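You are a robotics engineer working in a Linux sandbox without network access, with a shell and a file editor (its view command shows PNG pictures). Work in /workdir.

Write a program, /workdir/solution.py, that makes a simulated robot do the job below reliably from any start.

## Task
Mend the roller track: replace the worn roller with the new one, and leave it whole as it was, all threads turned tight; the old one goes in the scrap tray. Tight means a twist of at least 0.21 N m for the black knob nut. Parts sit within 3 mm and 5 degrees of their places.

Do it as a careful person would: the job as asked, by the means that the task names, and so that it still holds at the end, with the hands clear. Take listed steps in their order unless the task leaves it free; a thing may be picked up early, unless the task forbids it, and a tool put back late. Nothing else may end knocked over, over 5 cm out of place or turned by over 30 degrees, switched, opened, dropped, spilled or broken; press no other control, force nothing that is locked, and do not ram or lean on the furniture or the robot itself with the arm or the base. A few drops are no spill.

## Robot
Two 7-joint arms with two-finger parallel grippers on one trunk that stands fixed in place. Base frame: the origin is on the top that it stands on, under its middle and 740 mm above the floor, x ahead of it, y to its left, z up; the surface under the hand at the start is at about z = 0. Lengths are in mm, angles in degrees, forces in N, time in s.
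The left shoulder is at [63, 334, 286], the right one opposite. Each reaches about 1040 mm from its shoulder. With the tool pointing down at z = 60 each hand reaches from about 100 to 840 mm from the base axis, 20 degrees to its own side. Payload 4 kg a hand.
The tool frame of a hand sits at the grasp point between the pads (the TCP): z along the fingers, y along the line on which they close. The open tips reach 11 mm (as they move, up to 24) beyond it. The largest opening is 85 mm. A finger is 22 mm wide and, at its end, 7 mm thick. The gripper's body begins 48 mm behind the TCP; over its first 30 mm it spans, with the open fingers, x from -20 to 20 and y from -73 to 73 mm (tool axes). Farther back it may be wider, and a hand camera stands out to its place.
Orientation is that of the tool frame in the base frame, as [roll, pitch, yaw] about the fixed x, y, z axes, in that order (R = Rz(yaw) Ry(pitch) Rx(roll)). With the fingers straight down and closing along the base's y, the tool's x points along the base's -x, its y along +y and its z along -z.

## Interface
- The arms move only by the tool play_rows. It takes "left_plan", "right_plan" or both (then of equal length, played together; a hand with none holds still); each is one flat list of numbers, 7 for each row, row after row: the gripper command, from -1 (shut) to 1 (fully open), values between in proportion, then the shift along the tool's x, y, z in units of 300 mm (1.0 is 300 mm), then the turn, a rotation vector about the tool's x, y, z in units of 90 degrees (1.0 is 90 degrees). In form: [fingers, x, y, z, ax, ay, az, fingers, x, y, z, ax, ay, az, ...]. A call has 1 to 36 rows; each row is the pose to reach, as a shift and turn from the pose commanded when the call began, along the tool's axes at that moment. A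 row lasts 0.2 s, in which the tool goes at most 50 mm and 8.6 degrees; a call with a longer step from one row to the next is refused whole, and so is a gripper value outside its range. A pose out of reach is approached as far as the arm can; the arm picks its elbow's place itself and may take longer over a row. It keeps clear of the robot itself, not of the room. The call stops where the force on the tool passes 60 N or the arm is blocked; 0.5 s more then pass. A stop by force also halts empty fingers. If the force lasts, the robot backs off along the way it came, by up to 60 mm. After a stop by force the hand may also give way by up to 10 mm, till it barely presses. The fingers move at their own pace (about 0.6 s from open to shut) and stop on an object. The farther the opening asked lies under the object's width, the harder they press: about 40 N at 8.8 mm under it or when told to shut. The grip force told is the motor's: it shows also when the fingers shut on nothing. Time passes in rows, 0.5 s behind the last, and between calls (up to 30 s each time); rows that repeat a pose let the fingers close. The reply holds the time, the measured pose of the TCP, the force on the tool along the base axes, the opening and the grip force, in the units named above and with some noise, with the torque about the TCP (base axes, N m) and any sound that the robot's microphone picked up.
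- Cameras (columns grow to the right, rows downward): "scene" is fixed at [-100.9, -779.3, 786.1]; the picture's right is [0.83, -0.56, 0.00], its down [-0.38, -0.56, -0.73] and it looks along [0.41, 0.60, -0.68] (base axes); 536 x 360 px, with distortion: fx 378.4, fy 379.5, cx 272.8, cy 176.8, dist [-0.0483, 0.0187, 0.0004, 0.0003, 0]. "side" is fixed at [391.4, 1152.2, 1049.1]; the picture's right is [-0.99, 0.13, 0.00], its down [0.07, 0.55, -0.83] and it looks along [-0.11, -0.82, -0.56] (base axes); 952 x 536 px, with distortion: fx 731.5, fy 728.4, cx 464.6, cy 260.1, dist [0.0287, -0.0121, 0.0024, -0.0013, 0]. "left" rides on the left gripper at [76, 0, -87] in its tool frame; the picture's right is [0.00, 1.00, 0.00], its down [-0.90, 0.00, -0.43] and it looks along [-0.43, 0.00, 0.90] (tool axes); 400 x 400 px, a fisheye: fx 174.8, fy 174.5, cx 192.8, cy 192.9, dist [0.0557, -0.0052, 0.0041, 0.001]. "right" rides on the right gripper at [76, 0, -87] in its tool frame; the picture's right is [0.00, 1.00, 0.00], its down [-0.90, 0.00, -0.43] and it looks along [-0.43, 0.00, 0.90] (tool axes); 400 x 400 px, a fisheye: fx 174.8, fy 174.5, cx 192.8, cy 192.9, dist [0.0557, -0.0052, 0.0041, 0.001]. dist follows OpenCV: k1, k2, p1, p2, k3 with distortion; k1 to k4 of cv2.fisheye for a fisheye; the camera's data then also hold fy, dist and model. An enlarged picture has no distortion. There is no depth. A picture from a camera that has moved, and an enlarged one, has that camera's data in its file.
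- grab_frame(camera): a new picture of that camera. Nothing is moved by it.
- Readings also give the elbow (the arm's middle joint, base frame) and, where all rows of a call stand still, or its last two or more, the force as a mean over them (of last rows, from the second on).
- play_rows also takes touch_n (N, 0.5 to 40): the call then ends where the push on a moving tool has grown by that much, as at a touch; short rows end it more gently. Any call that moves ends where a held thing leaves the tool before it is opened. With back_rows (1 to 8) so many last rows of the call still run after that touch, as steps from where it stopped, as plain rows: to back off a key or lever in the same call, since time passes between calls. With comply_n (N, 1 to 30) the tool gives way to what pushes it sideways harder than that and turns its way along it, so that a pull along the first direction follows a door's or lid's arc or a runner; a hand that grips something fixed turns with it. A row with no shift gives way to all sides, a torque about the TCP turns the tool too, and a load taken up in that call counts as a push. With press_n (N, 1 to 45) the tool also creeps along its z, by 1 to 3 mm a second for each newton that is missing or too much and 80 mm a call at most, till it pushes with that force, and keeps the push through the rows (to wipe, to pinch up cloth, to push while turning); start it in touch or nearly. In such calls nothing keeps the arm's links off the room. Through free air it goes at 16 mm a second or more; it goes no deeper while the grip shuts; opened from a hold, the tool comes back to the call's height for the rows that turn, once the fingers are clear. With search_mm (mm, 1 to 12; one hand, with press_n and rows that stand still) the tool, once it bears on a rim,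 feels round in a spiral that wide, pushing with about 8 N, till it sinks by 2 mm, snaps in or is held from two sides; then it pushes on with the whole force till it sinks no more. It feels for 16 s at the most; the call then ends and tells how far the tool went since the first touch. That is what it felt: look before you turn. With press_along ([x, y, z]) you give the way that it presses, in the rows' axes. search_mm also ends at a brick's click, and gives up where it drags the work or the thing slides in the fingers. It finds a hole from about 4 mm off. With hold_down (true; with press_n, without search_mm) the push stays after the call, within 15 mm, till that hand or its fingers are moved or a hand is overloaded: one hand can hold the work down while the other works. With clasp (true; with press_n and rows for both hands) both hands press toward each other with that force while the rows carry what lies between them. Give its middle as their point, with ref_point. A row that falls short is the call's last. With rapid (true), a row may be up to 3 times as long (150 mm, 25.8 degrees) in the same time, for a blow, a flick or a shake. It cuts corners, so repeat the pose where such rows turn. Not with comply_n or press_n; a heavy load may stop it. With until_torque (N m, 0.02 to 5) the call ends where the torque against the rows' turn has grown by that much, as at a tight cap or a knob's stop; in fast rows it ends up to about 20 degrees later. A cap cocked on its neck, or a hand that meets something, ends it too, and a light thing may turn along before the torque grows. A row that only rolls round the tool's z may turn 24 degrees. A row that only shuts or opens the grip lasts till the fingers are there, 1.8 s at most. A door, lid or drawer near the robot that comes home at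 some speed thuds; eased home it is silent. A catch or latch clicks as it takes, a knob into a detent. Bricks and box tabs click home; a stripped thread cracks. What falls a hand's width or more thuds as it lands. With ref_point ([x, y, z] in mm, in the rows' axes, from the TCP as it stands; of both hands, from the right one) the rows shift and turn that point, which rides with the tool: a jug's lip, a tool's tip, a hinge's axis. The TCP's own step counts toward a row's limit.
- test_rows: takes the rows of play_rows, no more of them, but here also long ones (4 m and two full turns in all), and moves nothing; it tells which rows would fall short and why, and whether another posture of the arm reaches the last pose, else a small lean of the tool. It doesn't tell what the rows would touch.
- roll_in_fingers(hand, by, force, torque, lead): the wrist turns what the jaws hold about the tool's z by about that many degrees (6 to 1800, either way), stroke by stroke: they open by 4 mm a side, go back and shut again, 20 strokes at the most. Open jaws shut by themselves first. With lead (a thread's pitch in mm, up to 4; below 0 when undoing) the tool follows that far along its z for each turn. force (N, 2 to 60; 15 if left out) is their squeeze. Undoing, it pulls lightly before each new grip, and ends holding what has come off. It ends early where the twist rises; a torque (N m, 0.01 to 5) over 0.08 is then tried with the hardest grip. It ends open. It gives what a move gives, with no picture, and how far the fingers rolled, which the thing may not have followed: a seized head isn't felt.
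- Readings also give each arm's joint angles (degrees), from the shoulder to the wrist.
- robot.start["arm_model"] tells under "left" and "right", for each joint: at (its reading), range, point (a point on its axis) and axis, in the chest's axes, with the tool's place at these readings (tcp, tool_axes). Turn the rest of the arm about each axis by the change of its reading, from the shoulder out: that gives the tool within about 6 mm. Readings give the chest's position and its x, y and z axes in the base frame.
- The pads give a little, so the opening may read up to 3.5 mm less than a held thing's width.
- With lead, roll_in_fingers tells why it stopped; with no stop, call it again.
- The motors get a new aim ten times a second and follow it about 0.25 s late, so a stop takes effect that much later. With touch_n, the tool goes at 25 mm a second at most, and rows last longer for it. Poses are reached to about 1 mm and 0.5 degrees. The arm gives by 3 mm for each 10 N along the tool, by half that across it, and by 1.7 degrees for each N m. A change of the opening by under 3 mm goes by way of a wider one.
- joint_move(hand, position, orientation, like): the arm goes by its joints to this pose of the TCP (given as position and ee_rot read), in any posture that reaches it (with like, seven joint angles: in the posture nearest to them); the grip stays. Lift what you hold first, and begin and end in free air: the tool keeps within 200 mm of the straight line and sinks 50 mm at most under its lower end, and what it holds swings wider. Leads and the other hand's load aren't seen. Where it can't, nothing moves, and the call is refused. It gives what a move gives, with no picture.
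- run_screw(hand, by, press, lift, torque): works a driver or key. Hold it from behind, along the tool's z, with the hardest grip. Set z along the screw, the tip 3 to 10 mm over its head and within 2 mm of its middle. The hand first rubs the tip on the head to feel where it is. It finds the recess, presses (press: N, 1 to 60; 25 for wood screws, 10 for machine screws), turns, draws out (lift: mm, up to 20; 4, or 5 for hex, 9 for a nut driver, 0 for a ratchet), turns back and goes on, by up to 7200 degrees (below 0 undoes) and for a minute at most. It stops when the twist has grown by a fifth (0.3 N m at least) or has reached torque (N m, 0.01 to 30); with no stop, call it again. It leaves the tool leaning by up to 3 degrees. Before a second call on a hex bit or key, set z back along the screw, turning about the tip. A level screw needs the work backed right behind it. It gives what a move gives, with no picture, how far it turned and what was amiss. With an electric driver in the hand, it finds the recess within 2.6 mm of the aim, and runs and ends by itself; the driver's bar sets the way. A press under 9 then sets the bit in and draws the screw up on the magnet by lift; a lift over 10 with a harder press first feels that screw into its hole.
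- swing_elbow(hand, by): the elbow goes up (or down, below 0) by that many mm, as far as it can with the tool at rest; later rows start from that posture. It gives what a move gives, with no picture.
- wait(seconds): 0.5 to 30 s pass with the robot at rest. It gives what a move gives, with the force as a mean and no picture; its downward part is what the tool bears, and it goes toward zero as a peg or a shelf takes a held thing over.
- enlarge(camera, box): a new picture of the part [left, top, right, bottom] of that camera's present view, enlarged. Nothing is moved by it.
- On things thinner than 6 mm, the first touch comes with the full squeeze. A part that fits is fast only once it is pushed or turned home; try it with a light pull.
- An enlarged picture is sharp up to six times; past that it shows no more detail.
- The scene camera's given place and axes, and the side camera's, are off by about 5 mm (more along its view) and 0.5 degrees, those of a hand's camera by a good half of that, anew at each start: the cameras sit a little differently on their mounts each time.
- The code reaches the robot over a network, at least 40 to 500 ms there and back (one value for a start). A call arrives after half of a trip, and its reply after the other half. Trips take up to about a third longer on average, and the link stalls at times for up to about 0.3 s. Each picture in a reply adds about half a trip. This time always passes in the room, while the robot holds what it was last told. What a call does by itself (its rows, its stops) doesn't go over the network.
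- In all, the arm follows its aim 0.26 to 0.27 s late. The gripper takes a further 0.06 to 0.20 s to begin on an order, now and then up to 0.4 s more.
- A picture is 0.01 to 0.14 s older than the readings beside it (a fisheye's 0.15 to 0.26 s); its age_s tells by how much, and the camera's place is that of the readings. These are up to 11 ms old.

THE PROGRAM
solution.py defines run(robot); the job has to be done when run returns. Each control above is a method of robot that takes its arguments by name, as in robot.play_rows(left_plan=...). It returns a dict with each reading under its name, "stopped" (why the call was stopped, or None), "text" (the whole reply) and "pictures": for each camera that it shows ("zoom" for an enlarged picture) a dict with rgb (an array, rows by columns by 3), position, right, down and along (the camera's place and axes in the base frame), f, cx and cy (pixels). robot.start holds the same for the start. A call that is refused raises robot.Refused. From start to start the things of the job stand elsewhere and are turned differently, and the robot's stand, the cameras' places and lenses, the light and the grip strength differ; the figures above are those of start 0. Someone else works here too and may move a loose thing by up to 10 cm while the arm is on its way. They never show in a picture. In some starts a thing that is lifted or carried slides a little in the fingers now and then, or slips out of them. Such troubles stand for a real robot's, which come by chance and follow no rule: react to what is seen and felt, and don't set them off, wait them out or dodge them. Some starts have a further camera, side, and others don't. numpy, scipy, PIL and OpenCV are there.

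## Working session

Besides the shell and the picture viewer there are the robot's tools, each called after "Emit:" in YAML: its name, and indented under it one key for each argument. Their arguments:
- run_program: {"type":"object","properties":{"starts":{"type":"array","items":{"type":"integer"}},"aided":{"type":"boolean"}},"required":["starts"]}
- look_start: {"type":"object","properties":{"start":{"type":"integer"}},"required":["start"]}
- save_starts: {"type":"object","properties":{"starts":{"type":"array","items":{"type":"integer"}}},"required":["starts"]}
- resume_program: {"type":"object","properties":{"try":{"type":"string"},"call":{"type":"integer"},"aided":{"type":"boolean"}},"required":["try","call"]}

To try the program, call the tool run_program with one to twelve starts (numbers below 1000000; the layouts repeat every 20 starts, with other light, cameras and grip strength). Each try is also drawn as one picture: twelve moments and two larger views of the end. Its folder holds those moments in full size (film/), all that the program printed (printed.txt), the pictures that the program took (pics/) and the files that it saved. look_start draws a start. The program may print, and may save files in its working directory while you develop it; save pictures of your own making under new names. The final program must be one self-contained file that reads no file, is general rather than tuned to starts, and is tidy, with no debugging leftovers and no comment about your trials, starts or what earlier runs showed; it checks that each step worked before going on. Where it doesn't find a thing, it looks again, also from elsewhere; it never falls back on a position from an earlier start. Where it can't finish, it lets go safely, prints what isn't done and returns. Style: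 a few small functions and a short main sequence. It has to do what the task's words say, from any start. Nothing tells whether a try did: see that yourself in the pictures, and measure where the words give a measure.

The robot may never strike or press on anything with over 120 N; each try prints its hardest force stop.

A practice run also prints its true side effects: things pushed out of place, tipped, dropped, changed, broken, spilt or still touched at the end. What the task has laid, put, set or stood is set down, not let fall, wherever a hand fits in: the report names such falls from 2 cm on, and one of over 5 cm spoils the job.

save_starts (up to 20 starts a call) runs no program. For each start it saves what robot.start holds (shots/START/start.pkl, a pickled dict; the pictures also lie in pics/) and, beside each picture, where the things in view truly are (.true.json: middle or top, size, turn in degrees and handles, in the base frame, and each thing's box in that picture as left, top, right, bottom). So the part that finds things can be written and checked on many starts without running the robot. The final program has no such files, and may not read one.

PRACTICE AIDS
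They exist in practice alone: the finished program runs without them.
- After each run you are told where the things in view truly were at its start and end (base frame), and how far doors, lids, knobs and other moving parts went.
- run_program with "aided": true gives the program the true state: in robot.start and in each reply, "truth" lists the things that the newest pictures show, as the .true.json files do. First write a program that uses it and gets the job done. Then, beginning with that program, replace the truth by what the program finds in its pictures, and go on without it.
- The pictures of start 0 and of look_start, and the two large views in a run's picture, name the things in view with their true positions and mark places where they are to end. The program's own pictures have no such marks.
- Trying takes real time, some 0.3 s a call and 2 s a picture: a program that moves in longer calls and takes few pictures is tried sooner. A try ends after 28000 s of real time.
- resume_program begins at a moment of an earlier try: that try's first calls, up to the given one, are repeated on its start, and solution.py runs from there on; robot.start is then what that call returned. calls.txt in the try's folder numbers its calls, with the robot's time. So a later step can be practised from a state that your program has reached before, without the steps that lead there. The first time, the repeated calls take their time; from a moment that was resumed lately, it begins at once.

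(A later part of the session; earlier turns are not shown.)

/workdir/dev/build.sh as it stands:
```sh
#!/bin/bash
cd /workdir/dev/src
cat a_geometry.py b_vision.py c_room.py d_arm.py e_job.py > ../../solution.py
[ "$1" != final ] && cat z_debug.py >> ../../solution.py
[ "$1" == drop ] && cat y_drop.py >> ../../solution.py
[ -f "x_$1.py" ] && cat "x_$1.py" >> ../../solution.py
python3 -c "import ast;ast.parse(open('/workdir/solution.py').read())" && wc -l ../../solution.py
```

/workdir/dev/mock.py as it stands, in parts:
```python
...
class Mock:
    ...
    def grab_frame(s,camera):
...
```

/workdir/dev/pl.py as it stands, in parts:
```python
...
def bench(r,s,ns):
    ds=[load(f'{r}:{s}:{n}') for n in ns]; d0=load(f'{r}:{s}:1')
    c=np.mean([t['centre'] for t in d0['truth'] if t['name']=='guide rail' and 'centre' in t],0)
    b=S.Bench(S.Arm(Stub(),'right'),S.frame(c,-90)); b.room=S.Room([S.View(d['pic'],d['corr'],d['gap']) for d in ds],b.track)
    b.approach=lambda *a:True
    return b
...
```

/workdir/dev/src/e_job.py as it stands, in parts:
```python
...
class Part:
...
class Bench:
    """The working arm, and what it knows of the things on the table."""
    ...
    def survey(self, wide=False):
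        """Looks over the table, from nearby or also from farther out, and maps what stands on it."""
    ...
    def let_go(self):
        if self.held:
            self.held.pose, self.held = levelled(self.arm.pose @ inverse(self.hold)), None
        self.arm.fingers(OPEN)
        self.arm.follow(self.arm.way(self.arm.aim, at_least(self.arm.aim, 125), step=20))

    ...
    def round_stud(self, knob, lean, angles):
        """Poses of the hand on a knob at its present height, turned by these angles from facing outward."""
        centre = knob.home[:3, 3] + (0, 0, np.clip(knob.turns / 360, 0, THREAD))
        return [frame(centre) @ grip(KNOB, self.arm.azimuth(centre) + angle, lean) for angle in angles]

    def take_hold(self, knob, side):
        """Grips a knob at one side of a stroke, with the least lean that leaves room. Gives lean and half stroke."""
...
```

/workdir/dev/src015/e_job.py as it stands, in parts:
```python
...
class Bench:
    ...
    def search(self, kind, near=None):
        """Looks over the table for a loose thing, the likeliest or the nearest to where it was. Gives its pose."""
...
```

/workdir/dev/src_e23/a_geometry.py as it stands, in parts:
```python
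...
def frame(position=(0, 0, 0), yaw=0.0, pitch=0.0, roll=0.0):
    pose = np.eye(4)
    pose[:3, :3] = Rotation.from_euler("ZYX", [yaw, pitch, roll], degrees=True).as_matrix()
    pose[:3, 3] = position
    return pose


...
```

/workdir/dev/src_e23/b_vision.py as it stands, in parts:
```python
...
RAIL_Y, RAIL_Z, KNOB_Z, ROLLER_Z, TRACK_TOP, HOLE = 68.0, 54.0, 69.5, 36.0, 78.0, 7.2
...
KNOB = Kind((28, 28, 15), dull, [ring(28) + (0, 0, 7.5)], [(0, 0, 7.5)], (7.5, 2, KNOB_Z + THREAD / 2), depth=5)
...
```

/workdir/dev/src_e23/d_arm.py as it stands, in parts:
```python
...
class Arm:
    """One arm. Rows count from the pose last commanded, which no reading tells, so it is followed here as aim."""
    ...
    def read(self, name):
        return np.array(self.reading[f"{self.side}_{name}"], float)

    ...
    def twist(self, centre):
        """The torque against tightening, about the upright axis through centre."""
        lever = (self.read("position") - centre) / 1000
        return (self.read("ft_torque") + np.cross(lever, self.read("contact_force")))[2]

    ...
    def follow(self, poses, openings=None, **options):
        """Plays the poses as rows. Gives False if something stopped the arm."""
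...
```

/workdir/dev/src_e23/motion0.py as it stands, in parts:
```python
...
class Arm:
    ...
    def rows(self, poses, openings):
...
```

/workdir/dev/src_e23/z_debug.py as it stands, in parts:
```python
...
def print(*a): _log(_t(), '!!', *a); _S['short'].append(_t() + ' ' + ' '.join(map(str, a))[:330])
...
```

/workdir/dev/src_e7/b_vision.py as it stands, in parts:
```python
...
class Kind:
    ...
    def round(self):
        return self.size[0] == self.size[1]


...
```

Emit:
run_program:
  starts: [810,811,812,813,814,815,816,817,818,819]

```text
start 810: the program ran to its end; ended at 1008 s after 348 calls; force stops 0; side effects: none; picture: runs/053_start810/film.png
truly, at the start (base frame, mm): roller middle [290.0, -85.0, 36.0], turned -90.0 degrees; roller middle [290.0, -135.0, 36.0], turned -90.0 degrees; roller middle [290.0, -185.0, 36.0], turned -90.0 degrees; roller middle [290.0, -235.0, 36.0], turned -90.0 degrees; roller middle [292.0, 39.0, 28.0], turned -98.0 degrees; roller middle [290.0, -335.0, 36.0], turned -90.0 degrees; guide rail middle [222.0, -210.0, 54.0], turned -90.0 degrees; guide rail middle [358.0, -210.0, 54.0], turned -90.0 degrees; black knob nut middle [222.0, -210.0, 70.0], turned -90.0 degrees; black knob nut middle [358.0, -210.0, 70.0], turned -90.0 degrees; worn roller middle [290.0, -285.0, 36.0], turned -90.0 degrees; scrap tray top [300.0, -510.0, 4.0], turned -90.0 degrees; leaflet middle [552.0, -77.0, 133.0], turned -87.0 degrees; scrap tray middle [300.0, -510.0, 18.0], turned -90.0 degrees; roller rest middle [292.0, 40.0, 17.0], turned -98.0 degrees
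truly, at the end (base frame, mm): roller middle [290.0, -85.0, 36.0], turned -90.0 degrees; roller middle [290.0, -135.0, 36.0], turned -90.0 degrees; roller middle [290.0, -185.0, 36.0], turned -90.0 degrees; roller middle [290.0, -235.0, 36.0], turned -90.0 degrees; roller middle [291.0, -285.0, 36.0], turned -90.0 degrees; roller middle [290.0, -335.0, 36.0], turned -90.0 degrees; guide rail middle [223.0, -210.0, 54.0], turned -90.0 degrees; guide rail middle [358.0, -210.0, 54.0], turned -90.0 degrees; black knob nut middle [222.0, -210.0, 69.0], turned -109.0 degrees; black knob nut middle [358.0, -210.0, 69.0], turned -124.0 degrees; worn roller middle [301.0, -508.0, 18.0], turned -90.0 degrees; scrap tray top [300.0, -510.0, 4.0], turned -90.0 degrees; roller rest middle [292.0, 40.0, 17.0], turned -98.0 degrees; leaflet middle [552.0, -77.0, 133.0], turned -87.0 degrees; scrap tray middle [300.0, -510.0, 18.0], turned -90.0 degrees

start 811: the program ran to its end; ended at 1034 s after 357 calls; force stops 0; side effects: none; picture: runs/053_start811/film.png
truly, at the start (base frame, mm): roller middle [290.0, -135.0, 36.0], turned -90.0 degrees; roller middle [290.0, -185.0, 36.0], turned -90.0 degrees; roller middle [290.0, -235.0, 36.0], turned -90.0 degrees; roller middle [290.0, -285.0, 36.0], turned -90.0 degrees; roller middle [242.0, 32.0, 28.0], turned -68.0 degrees; roller middle [290.0, -385.0, 36.0], turned -90.0 degrees; guide rail middle [222.0, -260.0, 54.0], turned -90.0 degrees; guide rail middle [358.0, -260.0, 54.0], turned -90.0 degrees; black knob nut middle [222.0, -260.0, 70.0], turned -90.0 degrees; black knob nut middle [358.0, -260.0, 70.0], turned -90.0 degrees; worn roller middle [290.0, -335.0, 36.0], turned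 -90.0 degrees; scrap tray top [300.0, -560.0, 4.0], turned -90.0 degrees; leaflet middle [555.0, -164.0, 133.0], turned -80.0 degrees; scrap tray middle [300.0, -560.0, 18.0], turned -90.0 degrees; roller rest middle [242.0, 32.0, 17.0], turned -68.0 degrees; signal lamp middle [370.0, 270.0, 45.0], turned -90.0 degrees
truly, at the end (base frame, mm): roller middle [290.0, -135.0, 36.0], turned -90.0 degrees; roller middle [290.0, -185.0, 36.0], turned -90.0 degrees; roller middle [290.0, -235.0, 36.0], turned -90.0 degrees; roller middle [290.0, -285.0, 36.0], turned -90.0 degrees; roller middle [290.0, -335.0, 36.0], turned -89.0 degrees; roller middle [290.0, -385.0, 36.0], turned -90.0 degrees; guide rail middle [222.0, -261.0, 54.0], turned -90.0 degrees; guide rail middle [358.0, -260.0, 54.0], turned -90.0 degrees; black knob nut middle [222.0, -260.0, 69.0], turned -125.0 degrees; black knob nut middle [358.0, -260.0, 69.0], turned -79.0 degrees; worn roller middle [301.0, -561.0, 18.0], turned -90.0 degrees; scrap tray top [300.0, -560.0, 4.0], turned -90.0 degrees; leaflet middle [555.0, -164.0, 133.0], turned -80.0 degrees; roller rest middle [242.0, 33.0, 17.0], turned -68.0 degrees; scrap tray middle [300.0, -560.0, 18.0], turned -90.0 degrees

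start 812: the program ran to its end; ended at 1111 s after 358 calls; force stops 0; side effects: none; picture: runs/053_start812/film.png
truly, at the start (base frame, mm): roller middle [290.0, -135.0, 36.0], turned -90.0 degrees; roller middle [290.0, -185.0, 36.0], turned -90.0 degrees; roller middle [290.0, -235.0, 36.0], turned -90.0 degrees; roller middle [290.0, -285.0, 36.0], turned -90.0 degrees; roller middle [423.0, -45.0, 28.0], turned -94.0 degrees; roller middle [290.0, -385.0, 36.0], turned -90.0 degrees; guide rail middle [222.0, -260.0, 54.0], turned -90.0 degrees; guide rail middle [358.0, -260.0, 54.0], turned -90.0 degrees; black knob nut middle [222.0, -260.0, 70.0], turned -90.0 degrees; black knob nut middle [358.0, -260.0, 70.0], turned -90.0 degrees; worn roller middle [290.0, -335.0, 36.0], turned -90.0 degrees; scrap tray top [300.0, -560.0, 4.0], turned -90.0 degrees; roller rest middle [423.0, -45.0, 17.0], turned -94.0 degrees; leaflet middle [550.0, -377.0, 133.0], turned -92.0 degrees; scrap tray middle [300.0, -560.0, 18.0], turned -90.0 degrees; signal lamp middle [370.0, 270.0, 45.0], turned -90.0 degrees
truly, at the end (base frame, mm): roller middle [290.0, -135.0, 36.0], turned -90.0 degrees; roller middle [290.0, -185.0, 36.0], turned -90.0 degrees; roller middle [290.0, -235.0, 36.0], turned -90.0 degrees; roller middle [290.0, -285.0, 36.0], turned -90.0 degrees; roller middle [290.0, -335.0, 36.0], turned -90.0 degrees; roller middle [290.0, -385.0, 36.0], turned -90.0 degrees; guide rail middle [222.0, -260.0, 54.0], turned -90.0 degrees; guide rail middle [358.0, -260.0, 54.0], turned -90.0 degrees; black knob nut middle [222.0, -260.0, 69.0], turned -128.0 degrees; black knob nut middle [358.0, -260.0, 69.0], turned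 -103.0 degrees; worn roller middle [301.0, -563.0, 18.0], turned -90.0 degrees; scrap tray top [300.0, -560.0, 4.0], turned -90.0 degrees; leaflet middle [550.0, -377.0, 133.0], turned -92.0 degrees; roller rest middle [423.0, -45.0, 17.0], turned -94.0 degrees; scrap tray middle [300.0, -560.0, 18.0], turned -90.0 degrees

start 813: the program ran to its end; ended at 1121 s after 357 calls; force stops 0; side effects: none; picture: runs/053_start813/film.png
truly, at the start (base frame, mm): roller middle [240.0, -285.0, 36.0], turned -90.0 degrees; roller middle [240.0, -335.0, 36.0], turned -90.0 degrees; roller middle [240.0, -385.0, 36.0], turned -90.0 degrees; roller middle [240.0, -435.0, 36.0], turned -90.0 degrees; roller middle [112.0, -135.0, 28.0], turned -59.0 degrees; roller middle [240.0, -535.0, 36.0], turned -90.0 degrees; guide rail middle [172.0, -410.0, 54.0], turned -90.0 degrees; guide rail middle [308.0, -410.0, 54.0], turned -90.0 degrees; black knob nut middle [172.0, -410.0, 70.0], turned -90.0 degrees; black knob nut middle [308.0, -410.0, 70.0], turned -90.0 degrees; worn roller middle [240.0, -485.0, 36.0], turned -90.0 degrees; scrap tray top [250.0, -710.0, 4.0], turned -90.0 degrees; leaflet middle [492.0, -503.0, 133.0], turned -81.0 degrees; signal lamp middle [320.0, 120.0, 45.0], turned -90.0 degrees; contact head middle [320.0, 170.0, 29.0], turned -90.0 degrees; contact head middle [320.0, 220.0, 29.0], turned -90.0 degrees
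truly, at the end (base frame, mm): roller middle [240.0, -285.0, 36.0], turned -90.0 degrees; roller middle [240.0, -335.0, 36.0], turned -90.0 degrees; roller middle [240.0, -385.0, 36.0], turned -90.0 degrees; roller middle [240.0, -435.0, 36.0], turned -90.0 degrees; roller middle [240.0, -486.0, 36.0], turned -90.0 degrees; roller middle [240.0, -535.0, 36.0], turned -90.0 degrees; guide rail middle [172.0, -409.0, 54.0], turned -90.0 degrees; guide rail middle [308.0, -411.0, 54.0], turned -90.0 degrees; black knob nut middle [172.0, -410.0, 69.0], turned 176.0 degrees; black knob nut middle [308.0, -410.0, 69.0], turned -87.0 degrees; worn roller middle [249.0, -711.0, 18.0], turned -90.0 degrees; scrap tray top [250.0, -710.0, 4.0], turned -90.0 degrees; leaflet middle [492.0, -503.0, 133.0], turned -81.0 degrees; roller rest middle [112.0, -134.0, 17.0], turned -59.0 degrees; scrap tray middle [250.0, -710.0, 18.0], turned -90.0 degrees; yellow cell nest middle [225.0, 742.0, 6.0], turned -90.0 degrees

start 814: the program ran to its end; ended at 1157 s after 389 calls; force stops 0; side effects: none; picture: runs/053_start814/film.png
truly, at the start (base frame, mm): roller middle [240.0, -185.0, 36.0], turned -90.0 degrees; roller middle [240.0, -235.0, 36.0], turned -90.0 degrees; roller middle [240.0, -285.0, 36.0], turned -90.0 degrees; roller middle [240.0, -335.0, 36.0], turned -90.0 degrees; roller middle [338.0, -43.0, 28.0], turned -97.0 degrees; roller middle [240.0, -435.0, 36.0], turned -90.0 degrees; guide rail middle [172.0, -310.0, 54.0], turned -90.0 degrees; guide rail middle [308.0, -310.0, 54.0], turned -90.0 degrees; black knob nut middle [172.0, -310.0, 70.0], turned -90.0 degrees; black knob nut middle [308.0, -310.0, 70.0], turned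 -90.0 degrees; worn roller middle [240.0, -385.0, 36.0], turned -90.0 degrees; scrap tray top [250.0, -610.0, 4.0], turned -90.0 degrees; leaflet middle [498.0, -330.0, 133.0], turned -91.0 degrees; scrap tray middle [250.0, -610.0, 18.0], turned -90.0 degrees; roller rest middle [338.0, -43.0, 17.0], turned -97.0 degrees
truly, at the end (base frame, mm): roller middle [240.0, -185.0, 36.0], turned -90.0 degrees; roller middle [240.0, -235.0, 36.0], turned -90.0 degrees; roller middle [240.0, -285.0, 36.0], turned -90.0 degrees; roller middle [240.0, -335.0, 36.0], turned -90.0 degrees; roller middle [240.0, -385.0, 36.0], turned -90.0 degrees; roller middle [240.0, -435.0, 36.0], turned -90.0 degrees; guide rail middle [172.0, -310.0, 54.0], turned -90.0 degrees; guide rail middle [308.0, -310.0, 54.0], turned -90.0 degrees; black knob nut middle [172.0, -310.0, 69.0], turned -174.0 degrees; black knob nut middle [308.0, -310.0, 69.0], turned -72.0 degrees; worn roller middle [252.0, -610.0, 18.0], turned -90.0 degrees; scrap tray top [250.0, -610.0, 4.0], turned -90.0 degrees; leaflet middle [498.0, -330.0, 133.0], turned -91.0 degrees; roller rest middle [338.0, -43.0, 17.0], turned -97.0 degrees; scrap tray middle [250.0, -610.0, 18.0], turned -90.0 degrees; yellow cell nest middle [225.0, 842.0, 6.0], turned -90.0 degrees
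Trouble: the far rail is not in the fingers.

start 815: the program ran to its end; ended at 904 s after 318 calls; force stops 0; side effects: none; picture: runs/053_start815/film.png
truly, at the start (base frame, mm): roller middle [290.0, 115.0, 36.0], turned -90.0 degrees; roller middle [290.0, 65.0, 36.0], turned -90.0 degrees; roller middle [290.0, 15.0, 36.0], turned -90.0 degrees; roller middle [290.0, -35.0, 36.0], turned -90.0 degrees; roller middle [290.0, 248.0, 28.0], turned -119.0 degrees; roller middle [290.0, -135.0, 36.0], turned -90.0 degrees; guide rail middle [222.0, -10.0, 54.0], turned -90.0 degrees; guide rail middle [358.0, -10.0, 54.0], turned -90.0 degrees; black knob nut middle [222.0, -10.0, 70.0], turned -90.0 degrees; black knob nut middle [358.0, -10.0, 70.0], turned -90.0 degrees; worn roller middle [290.0, -85.0, 36.0], turned -90.0 degrees; scrap tray top [300.0, -310.0, 4.0], turned -90.0 degrees; leaflet middle [541.0, 88.0, 133.0], turned -97.0 degrees; roller rest middle [291.0, 248.0, 17.0], turned -119.0 degrees; scrap tray middle [300.0, -310.0, 18.0], turned -90.0 degrees; signal lamp middle [370.0, 520.0, 45.0], turned -90.0 degrees
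truly, at the end (base frame, mm): roller middle [290.0, 115.0, 36.0], turned -90.0 degrees; roller middle [290.0, 65.0, 36.0], turned -90.0 degrees; roller middle [290.0, 15.0, 36.0], turned -90.0 degrees; roller middle [290.0, -35.0, 36.0], turned -90.0 degrees; roller middle [289.0, -85.0, 36.0], turned -90.0 degrees; roller middle [290.0, -135.0, 36.0], turned -90.0 degrees; guide rail middle [222.0, -9.0, 54.0], turned -90.0 degrees; guide rail middle [358.0, -10.0, 54.0], turned -90.0 degrees; black knob nut middle [222.0, -10.0, 69.0], turned -97.0 degrees; black knob nut middle [358.0, -10.0, 69.0], turned -4.0 degrees; worn roller middle [301.0, -312.0, 18.0], turned -90.0 degrees; scrap tray top [300.0, -310.0, 4.0], turned -90.0 degrees; roller rest middle [291.0, 248.0, 17.0], turned -119.0 degrees; leaflet middle [541.0, 88.0, 133.0], turned -97.0 degrees; scrap tray middle [300.0, -310.0, 18.0], turned -90.0 degrees; thumb nut middle [225.0, 595.0, 8.0], turned -90.0 degrees

start 816: the program ran to its end; ended at 959 s after 341 calls; force stops 0; side effects: none; picture: runs/053_start816/film.png
truly, at the start (base frame, mm): roller middle [240.0, 65.0, 36.0], turned -90.0 degrees; roller middle [240.0, 15.0, 36.0], turned -90.0 degrees; roller middle [240.0, -35.0, 36.0], turned -90.0 degrees; roller middle [240.0, -85.0, 36.0], turned -90.0 degrees; roller middle [132.0, 214.0, 28.0], turned -89.0 degrees; roller middle [240.0, -185.0, 36.0], turned -90.0 degrees; guide rail middle [172.0, -60.0, 54.0], turned -90.0 degrees; guide rail middle [308.0, -60.0, 54.0], turned -90.0 degrees; black knob nut middle [172.0, -60.0, 70.0], turned -90.0 degrees; black knob nut middle [308.0, -60.0, 70.0], turned -90.0 degrees; worn roller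 middle [240.0, -135.0, 36.0], turned -90.0 degrees; scrap tray top [250.0, -360.0, 4.0], turned -90.0 degrees; leaflet middle [518.0, -63.0, 133.0], turned -85.0 degrees; scrap tray middle [250.0, -360.0, 18.0], turned -90.0 degrees
truly, at the end (base frame, mm): roller middle [240.0, 65.0, 36.0], turned -90.0 degrees; roller middle [240.0, 15.0, 36.0], turned -90.0 degrees; roller middle [240.0, -35.0, 36.0], turned -90.0 degrees; roller middle [240.0, -85.0, 36.0], turned -90.0 degrees; roller middle [241.0, -135.0, 36.0], turned -90.0 degrees; roller middle [240.0, -185.0, 36.0], turned -90.0 degrees; guide rail middle [172.0, -61.0, 54.0], turned -90.0 degrees; guide rail middle [308.0, -61.0, 54.0], turned -90.0 degrees; black knob nut middle [172.0, -60.0, 69.0], turned -107.0 degrees; black knob nut middle [308.0, -60.0, 69.0], turned -149.0 degrees; worn roller middle [250.0, -362.0, 18.0], turned -90.0 degrees; scrap tray top [250.0, -360.0, 4.0], turned -90.0 degrees; roller rest middle [132.0, 213.0, 17.0], turned -89.0 degrees; leaflet middle [518.0, -63.0, 133.0], turned -85.0 degrees; scrap tray middle [250.0, -360.0, 18.0], turned -90.0 degrees; contact head middle [320.0, 570.0, 29.0], turned -90.0 degrees
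Trouble: the near rail is not in the fingers.

start 817: the program ran to its end; ended at 1091 s after 358 calls; force stops 0; side effects: none; picture: runs/053_start817/film.png
truly, at the start (base frame, mm): roller middle [240.0, -285.0, 36.0], turned -90.0 degrees; roller middle [240.0, -335.0, 36.0], turned -90.0 degrees; roller middle [240.0, -385.0, 36.0], turned -90.0 degrees; roller middle [240.0, -435.0, 36.0], turned -90.0 degrees; roller middle [201.0, -97.0, 28.0], turned -74.0 degrees; roller middle [240.0, -535.0, 36.0], turned -90.0 degrees; guide rail middle [172.0, -410.0, 54.0], turned -90.0 degrees; guide rail middle [308.0, -410.0, 54.0], turned -90.0 degrees; black knob nut middle [172.0, -410.0, 70.0], turned -90.0 degrees; black knob nut middle [308.0, -410.0, 70.0], turned -90.0 degrees; worn roller middle [240.0, -485.0, 36.0], turned -90.0 degrees; scrap tray top [250.0, -710.0, 4.0], turned -90.0 degrees; signal lamp middle [320.0, 120.0, 45.0], turned -90.0 degrees; leaflet middle [519.0, -297.0, 133.0], turned -81.0 degrees; contact head middle [320.0, 170.0, 29.0], turned -90.0 degrees; scrap tray middle [250.0, -710.0, 18.0], turned -90.0 degrees
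truly, at the end (base frame, mm): roller middle [240.0, -285.0, 36.0], turned -90.0 degrees; roller middle [240.0, -335.0, 36.0], turned -90.0 degrees; roller middle [240.0, -385.0, 36.0], turned -90.0 degrees; roller middle [240.0, -435.0, 36.0], turned -90.0 degrees; roller middle [239.0, -485.0, 36.0], turned -90.0 degrees; roller middle [240.0, -535.0, 36.0], turned -90.0 degrees; guide rail middle [172.0, -409.0, 54.0], turned -90.0 degrees; guide rail middle [307.0, -409.0, 54.0], turned -90.0 degrees; black knob nut middle [172.0, -410.0, 69.0], turned 175.0 degrees; black knob nut middle [308.0, -410.0, 69.0], turned -88.0 degrees; worn roller middle [250.0, -712.0, 18.0], turned -90.0 degrees; scrap tray top [250.0, -710.0, 4.0], turned -90.0 degrees; scrap tray middle [250.0, -710.0, 18.0], turned -90.0 degrees; leaflet middle [519.0, -297.0, 133.0], turned -81.0 degrees; roller rest middle [201.0, -96.0, 17.0], turned -74.0 degrees; yellow cell nest middle [225.0, 742.0, 6.0], turned -90.0 degrees

start 818: the program ran to its end; ended at 1011 s after 313 calls; force stops 0; side effects: none; picture: runs/053_start818/film.png
truly, at the start (base frame, mm): roller middle [290.0, 115.0, 36.0], turned -90.0 degrees; roller middle [290.0, 65.0, 36.0], turned -90.0 degrees; roller middle [290.0, 15.0, 36.0], turned -90.0 degrees; roller middle [290.0, -35.0, 36.0], turned -90.0 degrees; roller middle [251.0, 301.0, 28.0], turned -58.0 degrees; roller middle [290.0, -135.0, 36.0], turned -90.0 degrees; guide rail middle [222.0, -10.0, 54.0], turned -90.0 degrees; guide rail middle [358.0, -10.0, 54.0], turned -90.0 degrees; black knob nut middle [222.0, -10.0, 70.0], turned -90.0 degrees; black knob nut middle [358.0, -10.0, 70.0], turned -90.0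 degrees; worn roller middle [290.0, -85.0, 36.0], turned -90.0 degrees; scrap tray top [146.0, -83.0, 4.0], turned -179.0 degrees; leaflet middle [575.0, 25.0, 133.0], turned -80.0 degrees; roller rest middle [250.0, 301.0, 17.0], turned -58.0 degrees; scrap tray middle [146.0, -83.0, 18.0], turned -179.0 degrees
truly, at the end (base frame, mm): roller middle [290.0, 115.0, 36.0], turned -90.0 degrees; roller middle [290.0, 65.0, 36.0], turned -90.0 degrees; roller middle [290.0, 15.0, 36.0], turned -90.0 degrees; roller middle [290.0, -35.0, 36.0], turned -90.0 degrees; roller middle [291.0, -85.0, 36.0], turned -90.0 degrees; roller middle [290.0, -135.0, 36.0], turned -90.0 degrees; guide rail middle [222.0, -10.0, 54.0], turned -90.0 degrees; guide rail middle [358.0, -9.0, 54.0], turned -90.0 degrees; black knob nut middle [222.0, -10.0, 69.0], turned -88.0 degrees; black knob nut middle [358.0, -10.0, 69.0], turned -172.0 degrees; worn roller middle [156.0, -80.0, 18.0], turned 1.0 degrees; scrap tray top [146.0, -83.0, 4.0], turned -179.0 degrees; scrap tray middle [146.0, -83.0, 18.0], turned -179.0 degrees; leaflet middle [575.0, 25.0, 133.0], turned -80.0 degrees; roller rest middle [250.0, 301.0, 17.0], turned -58.0 degrees; thumb nut middle [225.0, 595.0, 8.0], turned -90.0 degrees

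start 819: the program ran to its end; ended at 1067 s after 363 calls; force stops 0; side effects: none; picture: runs/053_start819/film.png
truly, at the start (base frame, mm): roller middle [290.0, -285.0, 36.0], turned -90.0 degrees; roller middle [290.0, -335.0, 36.0], turned -90.0 degrees; roller middle [290.0, -385.0, 36.0], turned -90.0 degrees; roller middle [290.0, -435.0, 36.0], turned -90.0 degrees; roller middle [402.0, -180.0, 28.0], turned -89.0 degrees; roller middle [290.0, -535.0, 36.0], turned -90.0 degrees; guide rail middle [222.0, -410.0, 54.0], turned -90.0 degrees; guide rail middle [358.0, -410.0, 54.0], turned -90.0 degrees; black knob nut middle [222.0, -410.0, 70.0], turned -90.0 degrees; black knob nut middle [358.0, -410.0, 70.0], turned -90.0 degrees; worn roller middle [290.0, -485.0, 36.0], turned -90.0 degrees; scrap tray top [300.0, -710.0, 4.0], turned -90.0 degrees; leaflet middle [534.0, -493.0, 133.0], turned -92.0 degrees; signal lamp middle [370.0, 120.0, 45.0], turned -90.0 degrees; roller rest middle [402.0, -179.0, 17.0], turned -89.0 degrees; scrap tray middle [300.0, -710.0, 18.0], turned -90.0 degrees
truly, at the end (base frame, mm): roller middle [290.0, -285.0, 36.0], turned -90.0 degrees; roller middle [290.0, -335.0, 36.0], turned -90.0 degrees; roller middle [290.0, -385.0, 36.0], turned -90.0 degrees; roller middle [290.0, -435.0, 36.0], turned -90.0 degrees; roller middle [290.0, -485.0, 36.0], turned -90.0 degrees; roller middle [290.0, -535.0, 36.0], turned -90.0 degrees; guide rail middle [222.0, -410.0, 54.0], turned -90.0 degrees; guide rail middle [357.0, -410.0, 54.0], turned -90.0 degrees; black knob nut middle [222.0, -410.0, 69.0], turned -37.0 degrees; black knob nut middle [358.0, -410.0, 69.0], turned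 -155.0 degrees; worn roller middle [302.0, -713.0, 18.0], turned -90.0 degrees; scrap tray top [300.0, -710.0, 4.0], turned -90.0 degrees; leaflet middle [534.0, -493.0, 133.0], turned -92.0 degrees; roller rest middle [402.0, -179.0, 17.0], turned -89.0 degrees; scrap tray middle [300.0, -710.0, 18.0], turned -90.0 degrees; yellow cell nest middle [275.0, 742.0, 6.0], turned -90.0 degrees
Trouble: the near knob is not in the fingers.
```

```bash
cd /workdir/dev; python3 - <<'E'
import glob,re,numpy as np
out=[]
for f in sorted(glob.glob('/workdir/runs/0[345]*_start*/log.txt')):
    L=open(f).read().split('\n'); tw=[]
    for l in L:
        m=re.search(r' twist +(\S+)$',l)
        if m: tw.append(float(m.group(1)))
        if ' run_down ' in l and 'True' in l: out.append((round(float(np.mean(tw[-3:])),2),max(tw[-24:]),f.split('/')[3])); tw=[]
out.sort(); print(len(out),out[:8],out[-3:])
E
cat src/a_geometry.py src/b_vision.py src/c_room.py src/d_arm.py src/e_job.py > ../solution.py; cat >> ../solution.py <<'E'


def run(robot):
    def knobs(): return [t for t in robot.grab_frame(camera='right')['truth'] if t['name'] == 'black knob nut']
    K = sorted(knobs(), key=lambda t: t['centre'][0])
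    arm = Arm(robot, 'right'); bench = Bench(arm, frame((*np.mean([t['centre'] for t in K], 0)[:2], RAIL_Z), -90))
    bench.survey()
    for t in K:
        knob = Part('knob', KNOB, frame((*t['centre'][:2], KNOB_Z), -90)); c = knob.home[:3, 3]
        yaw = lambda: min(knobs(), key=lambda u: np.linalg.norm(u['centre'] - c))['yaw']
        lean, half = bench.take_hold(knob, 1); rows = [(0, t['yaw'])]
        for k in range(1, 14):
            arm.follow(bench.round_stud(knob, lean, [half - 1.5 * k] * 3))
            rows.append((round(float(arm.twist(c)), 2), yaw()))
            if rows[-1][0] > 0.5: break
        print(t['centre'], rows); bench.let_go()
E
```

```text
120 [(0.36, 0.38, '042_start716'), (0.36, 0.41, '033_start502'), (0.36, 0.41, '044_start723'), (0.36, 0.42, '044_start724'), (0.36, 0.43, '048_start796'), (0.36, 0.44, '040_start706'), (0.36, 0.47, '045_start749'), (0.36, 0.5, '033_start503')] [(0.54, 0.68, '042_start733'), (0.56, 0.68, '040_start704'), (0.58, 0.66, '030_start414')]
```

Emit:
resume_program:
  try: "053_start815"
  call: 318
  aided: true

```text
start 815: the program ran to its end; ended at 962 s after 41 calls; force stops 0; side effects: none; picture: runs/054_start815/film.png
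truly, at the start (base frame, mm): roller middle [290.0, 115.0, 36.0], turned -90.0 degrees; roller middle [290.0, 65.0, 36.0], turned -90.0 degrees; roller middle [290.0, 15.0, 36.0], turned -90.0 degrees; roller middle [290.0, -35.0, 36.0], turned -90.0 degrees; roller middle [290.0, 248.0, 28.0], turned -119.0 degrees; roller middle [290.0, -135.0, 36.0], turned -90.0 degrees; guide rail middle [222.0, -10.0, 54.0], turned -90.0 degrees; guide rail middle [358.0, -10.0, 54.0], turned -90.0 degrees; black knob nut middle [222.0, -10.0, 70.0], turned -90.0 degrees; black knob nut middle [358.0, -10.0, 70.0], turned -90.0 degrees; worn roller middle [290.0, -85.0, 36.0], turned -90.0 degrees; scrap tray top [300.0, -310.0, 4.0], turned -90.0 degrees; leaflet middle [541.0, 88.0, 133.0], turned -97.0 degrees; roller rest middle [291.0, 248.0, 17.0], turned -119.0 degrees; scrap tray middle [300.0, -310.0, 18.0], turned -90.0 degrees; signal lamp middle [370.0, 520.0, 45.0], turned -90.0 degrees
truly, at the end (base frame, mm): roller middle [290.0, 115.0, 36.0], turned -90.0 degrees; roller middle [290.0, 65.0, 36.0], turned -90.0 degrees; roller middle [290.0, 15.0, 36.0], turned -90.0 degrees; roller middle [290.0, -35.0, 36.0], turned -90.0 degrees; roller middle [289.0, -85.0, 36.0], turned -90.0 degrees; roller middle [290.0, -135.0, 36.0], turned -90.0 degrees; guide rail middle [222.0, -9.0, 54.0], turned -90.0 degrees; guide rail middle [358.0, -10.0, 54.0], turned -90.0 degrees; black knob nut middle [222.0, -10.0, 69.0], turned -99.0 degrees; black knob nut middle [358.0, -10.0, 69.0], turned -5.0 degrees; worn roller middle [301.0, -312.0, 18.0], turned -90.0 degrees; scrap tray top [300.0, -310.0, 4.0], turned -90.0 degrees; leaflet middle [541.0, 88.0,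 133.0], turned -97.0 degrees; roller rest middle [291.0, 248.0, 17.0], turned -119.0 degrees; scrap tray middle [300.0, -310.0, 18.0], turned -90.0 degrees; thumb nut middle [225.0, 595.0, 8.0], turned -90.0 degrees
[222.0, -10.0, 69.0] [(0, -97.0), (-0.04, -97.0), (0.07, -97.0), (0.1, -97.0), (-0.03, -97.0), (0.15, -97.0), (0.19, -97.0), (0.28, -98.0), (0.54, -99.0)]
[358.0, -10.0, 69.0] [(0, -4.0), (0.51, -5.0)]
```

Emit:
resume_program:
  try: "053_start819"
  call: 363
  aided: true

```text
start 819: the program ran to its end; ended at 1133 s after 57 calls; force stops 0; side effects: none; picture: runs/055_start819/film.png
truly, at the start (base frame, mm): roller middle [290.0, -285.0, 36.0], turned -90.0 degrees; roller middle [290.0, -335.0, 36.0], turned -90.0 degrees; roller middle [290.0, -385.0, 36.0], turned -90.0 degrees; roller middle [290.0, -435.0, 36.0], turned -90.0 degrees; roller middle [402.0, -180.0, 28.0], turned -89.0 degrees; roller middle [290.0, -535.0, 36.0], turned -90.0 degrees; guide rail middle [222.0, -410.0, 54.0], turned -90.0 degrees; guide rail middle [358.0, -410.0, 54.0], turned -90.0 degrees; black knob nut middle [222.0, -410.0, 70.0], turned -90.0 degrees; black knob nut middle [358.0, -410.0, 70.0], turned -90.0 degrees; worn roller middle [290.0, -485.0, 36.0], turned -90.0 degrees; scrap tray top [300.0, -710.0, 4.0], turned -90.0 degrees; leaflet middle [534.0, -493.0, 133.0], turned -92.0 degrees; signal lamp middle [370.0, 120.0, 45.0], turned -90.0 degrees; roller rest middle [402.0, -179.0, 17.0], turned -89.0 degrees; scrap tray middle [300.0, -710.0, 18.0], turned -90.0 degrees
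truly, at the end (base frame, mm): roller middle [290.0, -285.0, 36.0], turned -90.0 degrees; roller middle [290.0, -335.0, 36.0], turned -90.0 degrees; roller middle [290.0, -385.0, 36.0], turned -90.0 degrees; roller middle [290.0, -435.0, 36.0], turned -90.0 degrees; roller middle [290.0, -485.0, 36.0], turned -90.0 degrees; roller middle [290.0, -535.0, 36.0], turned -90.0 degrees; guide rail middle [222.0, -410.0, 54.0], turned -90.0 degrees; guide rail middle [357.0, -410.0, 54.0], turned -90.0 degrees; black knob nut middle [222.0, -410.0, 69.0], turned -38.0 degrees; black knob nut middle [358.0, -410.0, 69.0], turned -160.0 degrees; worn roller middle [302.0, -713.0, 18.0], turned -90.0 degrees; scrap tray top [300.0, -710.0, 4.0], turned -90.0 degrees; leaflet middle [534.0, -493.0, 133.0], turned -92.0 degrees; roller rest middle [402.0, -179.0, 17.0], turned -89.0 degrees; scrap tray middle [300.0, -710.0, 18.0], turned -90.0 degrees; yellow cell nest middle [275.0, 742.0, 6.0], turned -90.0 degrees
[222.0, -410.0, 69.0] [(0, -37.0), (0.11, -37.0), (0.28, -37.0), (0.26, -37.0), (0.52, -38.0)]
[358.0, -410.0, 69.0] [(0, -155.0), (0.39, -156.0), (0.4, -157.0), (0.35, -157.0), (0.25, -158.0), (0.17, -158.0), (0.23, -158.0), (0.31, -159.0), (0.4, -159.0), (0.25, -159.0), (0.28, -159.0), (0.27, -160.0), (0.17, -160.0), (0.04, -160.0)]
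```

```bash
cd /workdir/dev; ./build.sh final; cmp ../solution.py sol_e25_final.py && echo same; python3 - <<'E'
import glob,re,numpy as np
for f in sorted(glob.glob('/workdir/runs/0[45][2480]_start*/log.txt'))[:44:2]:
    L=open(f).read().split('\n'); tw=[]; pre=''
    for l in L:
        m=re.search(r' twist +(\S+)$',l)
        if m: tw.append(m.group(1)[-2:] if m.group(1)[0]!='-' else '-')
        if 'until_torque' in l and 'stopped' in l: tw.append('|')
        if ' run_down ' in l and 'True' in l: print(f.split('/')[3],l.split()[2],l.split()[-1],' '.join(tw[-36:])); tw=[]
E
```

```text
1107 ../../solution.py
same
040_start700 far -55) | 21 27 31 31 66
040_start700 near -61) | 42 45 33
040_start702 far -57) | 35 30 32 49
040_start702 near -60) | 32 23 48 41
040_start704 far -61) | 31 34 36 40
040_start704 near -54) | 56 43 68
040_start706 far -57) | 26 38 44
040_start706 near -114) | 28 35 56
040_start708 far -76) | 24 35 31 33 54
040_start708 near -125) | 45 49 59
040_start710 far -52) | 21 39 50
040_start710 near -85) | 27 35 38 48
042_start712 far -55) | 24 10 02 37 31 45
042_start712 near -76) | 38 41 17 27 14 07 01 44 54 50
042_start714 far -105) | 09 - 24 34 35 57
042_start714 near -38) | 44 33 44
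042_start716 far -45) | 27 35 36 38
042_start716 near -75) | 35 33 23 17 08 22 08 38 41 58
042_start718 far -43) | 29 31 41 52
042_start718 near -52) | 19 30 39 48
042_start720 far -75) | 13 11 - 21 18 06 32 38 28 50
042_start720 near -122) | 42 27 38 49
042_start731 far -62) | 31 35 36 18 54
042_start731 near -47) | 33 37 54
044_start715 far -47) | 02 28 46 55
044_start715 near -71) | 35 33 23 15 - 29 27 36 43 57
044_start723 far -46) | 41 29 39
044_start723 near -43) | 25 30 45 47
044_start726 far -62) | 14 38 42 53
044_start726 near -61) | 34 38 45
044_start735 far -128) | 33 44 52
044_start735 near -60) | 31 27 48 31 49
044_start738 far -51) | 38 29 43
044_start738 near -75) | 27 29 43 57
044_start755 far -43) | 38 41 48
044_start755 near -65) | 19 43 44 52
048_start739 far -65) | 18 38 14 41 59
048_start739 near -125) | 17 42 27 44
048_start769 far -112) | 37 46 51
048_start769 near -56) | 41 49 50
050_start805 far -47) | 31 38 54
050_start805 near -113) | 47 58 56
```

```bash
cd /workdir/runs; for d in 053_start810 053_start814 053_start816 053_start819 049_start803 049_start804 049_start807 049_start809; do echo $d $(cat $d/printed.txt); awk '{printf "%s", substr($4,1,1)}' $d/calls.txt | sed 's/jgjgjg/ S/g; s/p\{14,\}/P*/g'; echo; done; cmp /workdir/solution.py 053_start819/solution.py && echo "final file = tested file"
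```

```text
053_start810
pjpjjgpgpgpgp S SjtP*tpppppp SjtP*tpppppp Sjtpgpppgppppppp Sjtpgpppgppppppp Sjtpppppgpppppgp Sjtpgpppgppgppppgp Sjtpgpppgppgpppppgp Sjtpgpppgppgpppppgp SjtpgpppppgpppppjtP* SjtpgpppppgppppppjtP*
053_start814 Trouble: the far rail is not in the fingers.
pjpjjgpgpgpgp S SjtP*tpppppp SjtP*tpppppp Sjtpgpppgppppppp Sjtpgpppgppppppp Sjtpppppgpppppgp Sjtpgpppgppgppppgp S S Sjgjtpgpppppp Sjtpgpppgppgppppgp Sptpgpppgppgpppppgp SjtpgpppppgpppppjtP* SjtpgpppppgpppppjtP*
053_start816 Trouble: the near rail is not in the fingers.
pjpjjgpgpgpgp S SjtP*tpppppp SjtP*tpppppp Sjtpgpppgppppppp Sjtpgpppgppppppp Sjtpppppgpppppgp Sjtpgpppgppgppppgp Sjtpgpppgppgpppppgp Sjtpgpppppp Sjtpgpppgppgpppppgp SjtpgpppppgpppppjtP* SjtpgpppppgpppppjtP*
053_start819 Trouble: the near knob is not in the fingers.
pjpjjgpgpgpgp S SjtP*tpppp S SjtP*tpppppp Sjtpgpppgppppppp Sjtpgpppgppppppp Sjtpppppgpppppgp Sjtpgpppgppgppppgp Sjtpgpppgppgppppgp Sjtpgpppgppgpppppgp SjtpgpppppgppppppjtP* SjtpgpppppgpppppjtP*
049_start803 Trouble: the far knob is not in the fingers.
pjpjjgpgpgpgp S SjtP*tppppppp SjtP*tpppppp Sjtpgpppgppppppp Sjtpgpppgppppppp Sjtpppppgpppppgp Sjtpgpppgppgppppgp Sjtpgpppgppgppppgp Sjtpgpppgppgpppppgp Sjtpgpppppp SjtpgpppppgpppppjtP* SjtpgpppppgpppppjtP*
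049_start804 Trouble: the far rail is not in the fingers.
pjpjjgpgpgpgp S SjtP*tpppppp SjtP*tpppppp Sjtpgpppgppppppp Sjtpgpppgppppppp Sjtpppppgpppppgp Sjtpgpppgppgppppgp Sjtpgpppppp Sjtpgpppgppgppppgp Sjtpgpppgppgpppppgp SjtpgpppppgpppppjtP* SjtpgpppppgpppppjtP*
049_start807 Trouble: the near rail is not in the fingers.
pjpjjgpgpgpgp S SjtP*tpppppp SjtP*tpppppp Sjtpgpppgppppppp Sjtpgpppgppppppp Sjtpppppgpppppgp Sjtpgpppgppgppppgp Sjtpgpppgppgppppgp Sjtpgpppppp Sjtpgpppgppgpppppgp SjtpgpppppgppppppjtP* SjtpgpppppgpppppjtP*
049_start809 Trouble: the near rail is not in the fingers.
pjpjjgpgpgpgp S SjtP*tpppppp SjtP*tpppppp Sjtpgpppgppppp S Sjtpgpppgppppppp Sjtpppppgpppppgp Sjtpgpppgppgppppgp Sjtpgpppgppgppppgp Sjtpgpppgppgppppgp SjtpgpppppgpppppjtP* SjtpgpppppgpppppjtP*
final file = tested file
```

View /workdir/runs/053_start819/film.png

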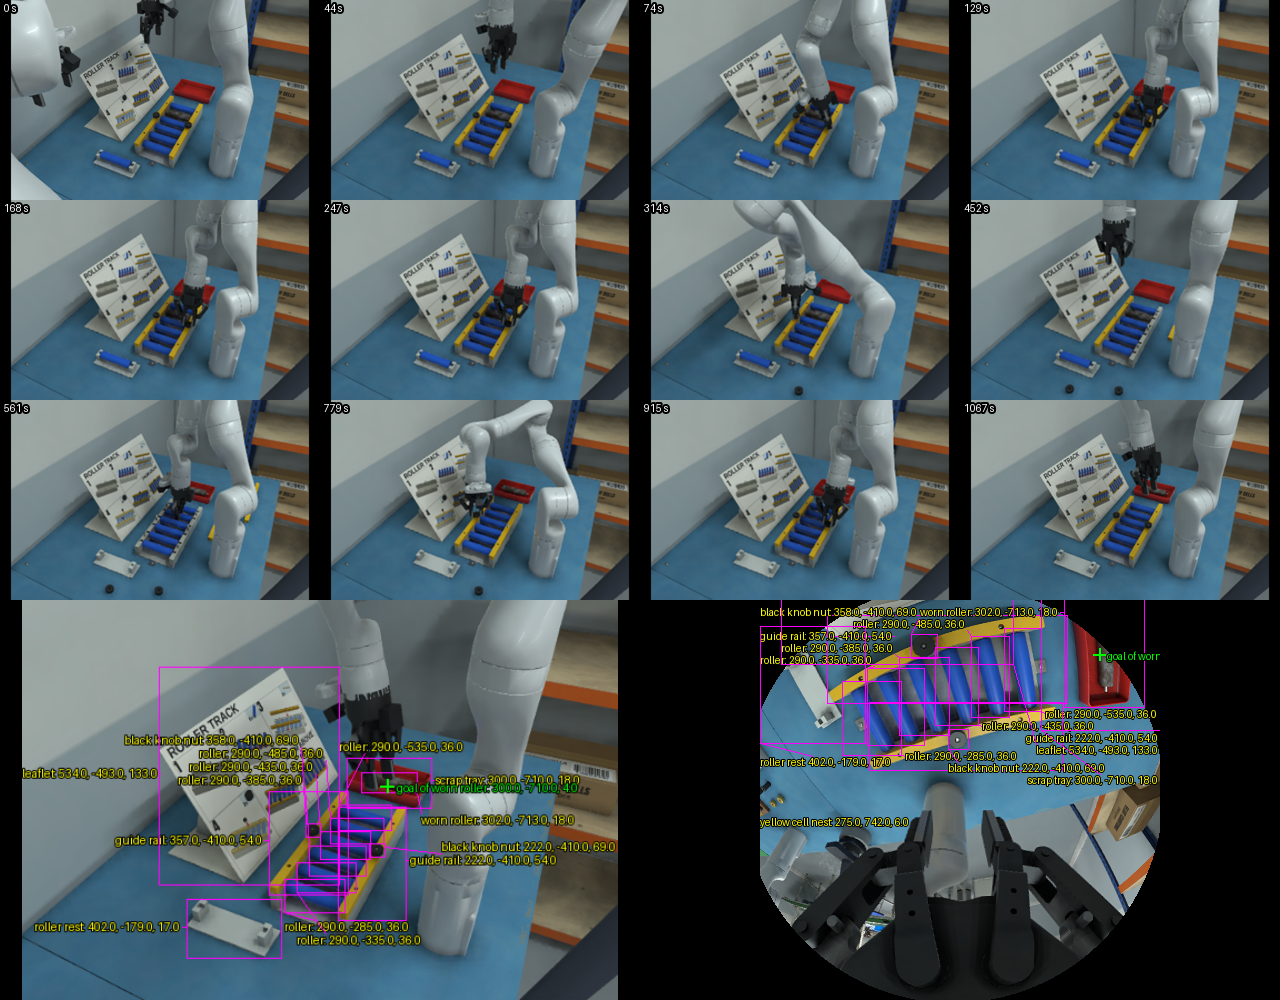

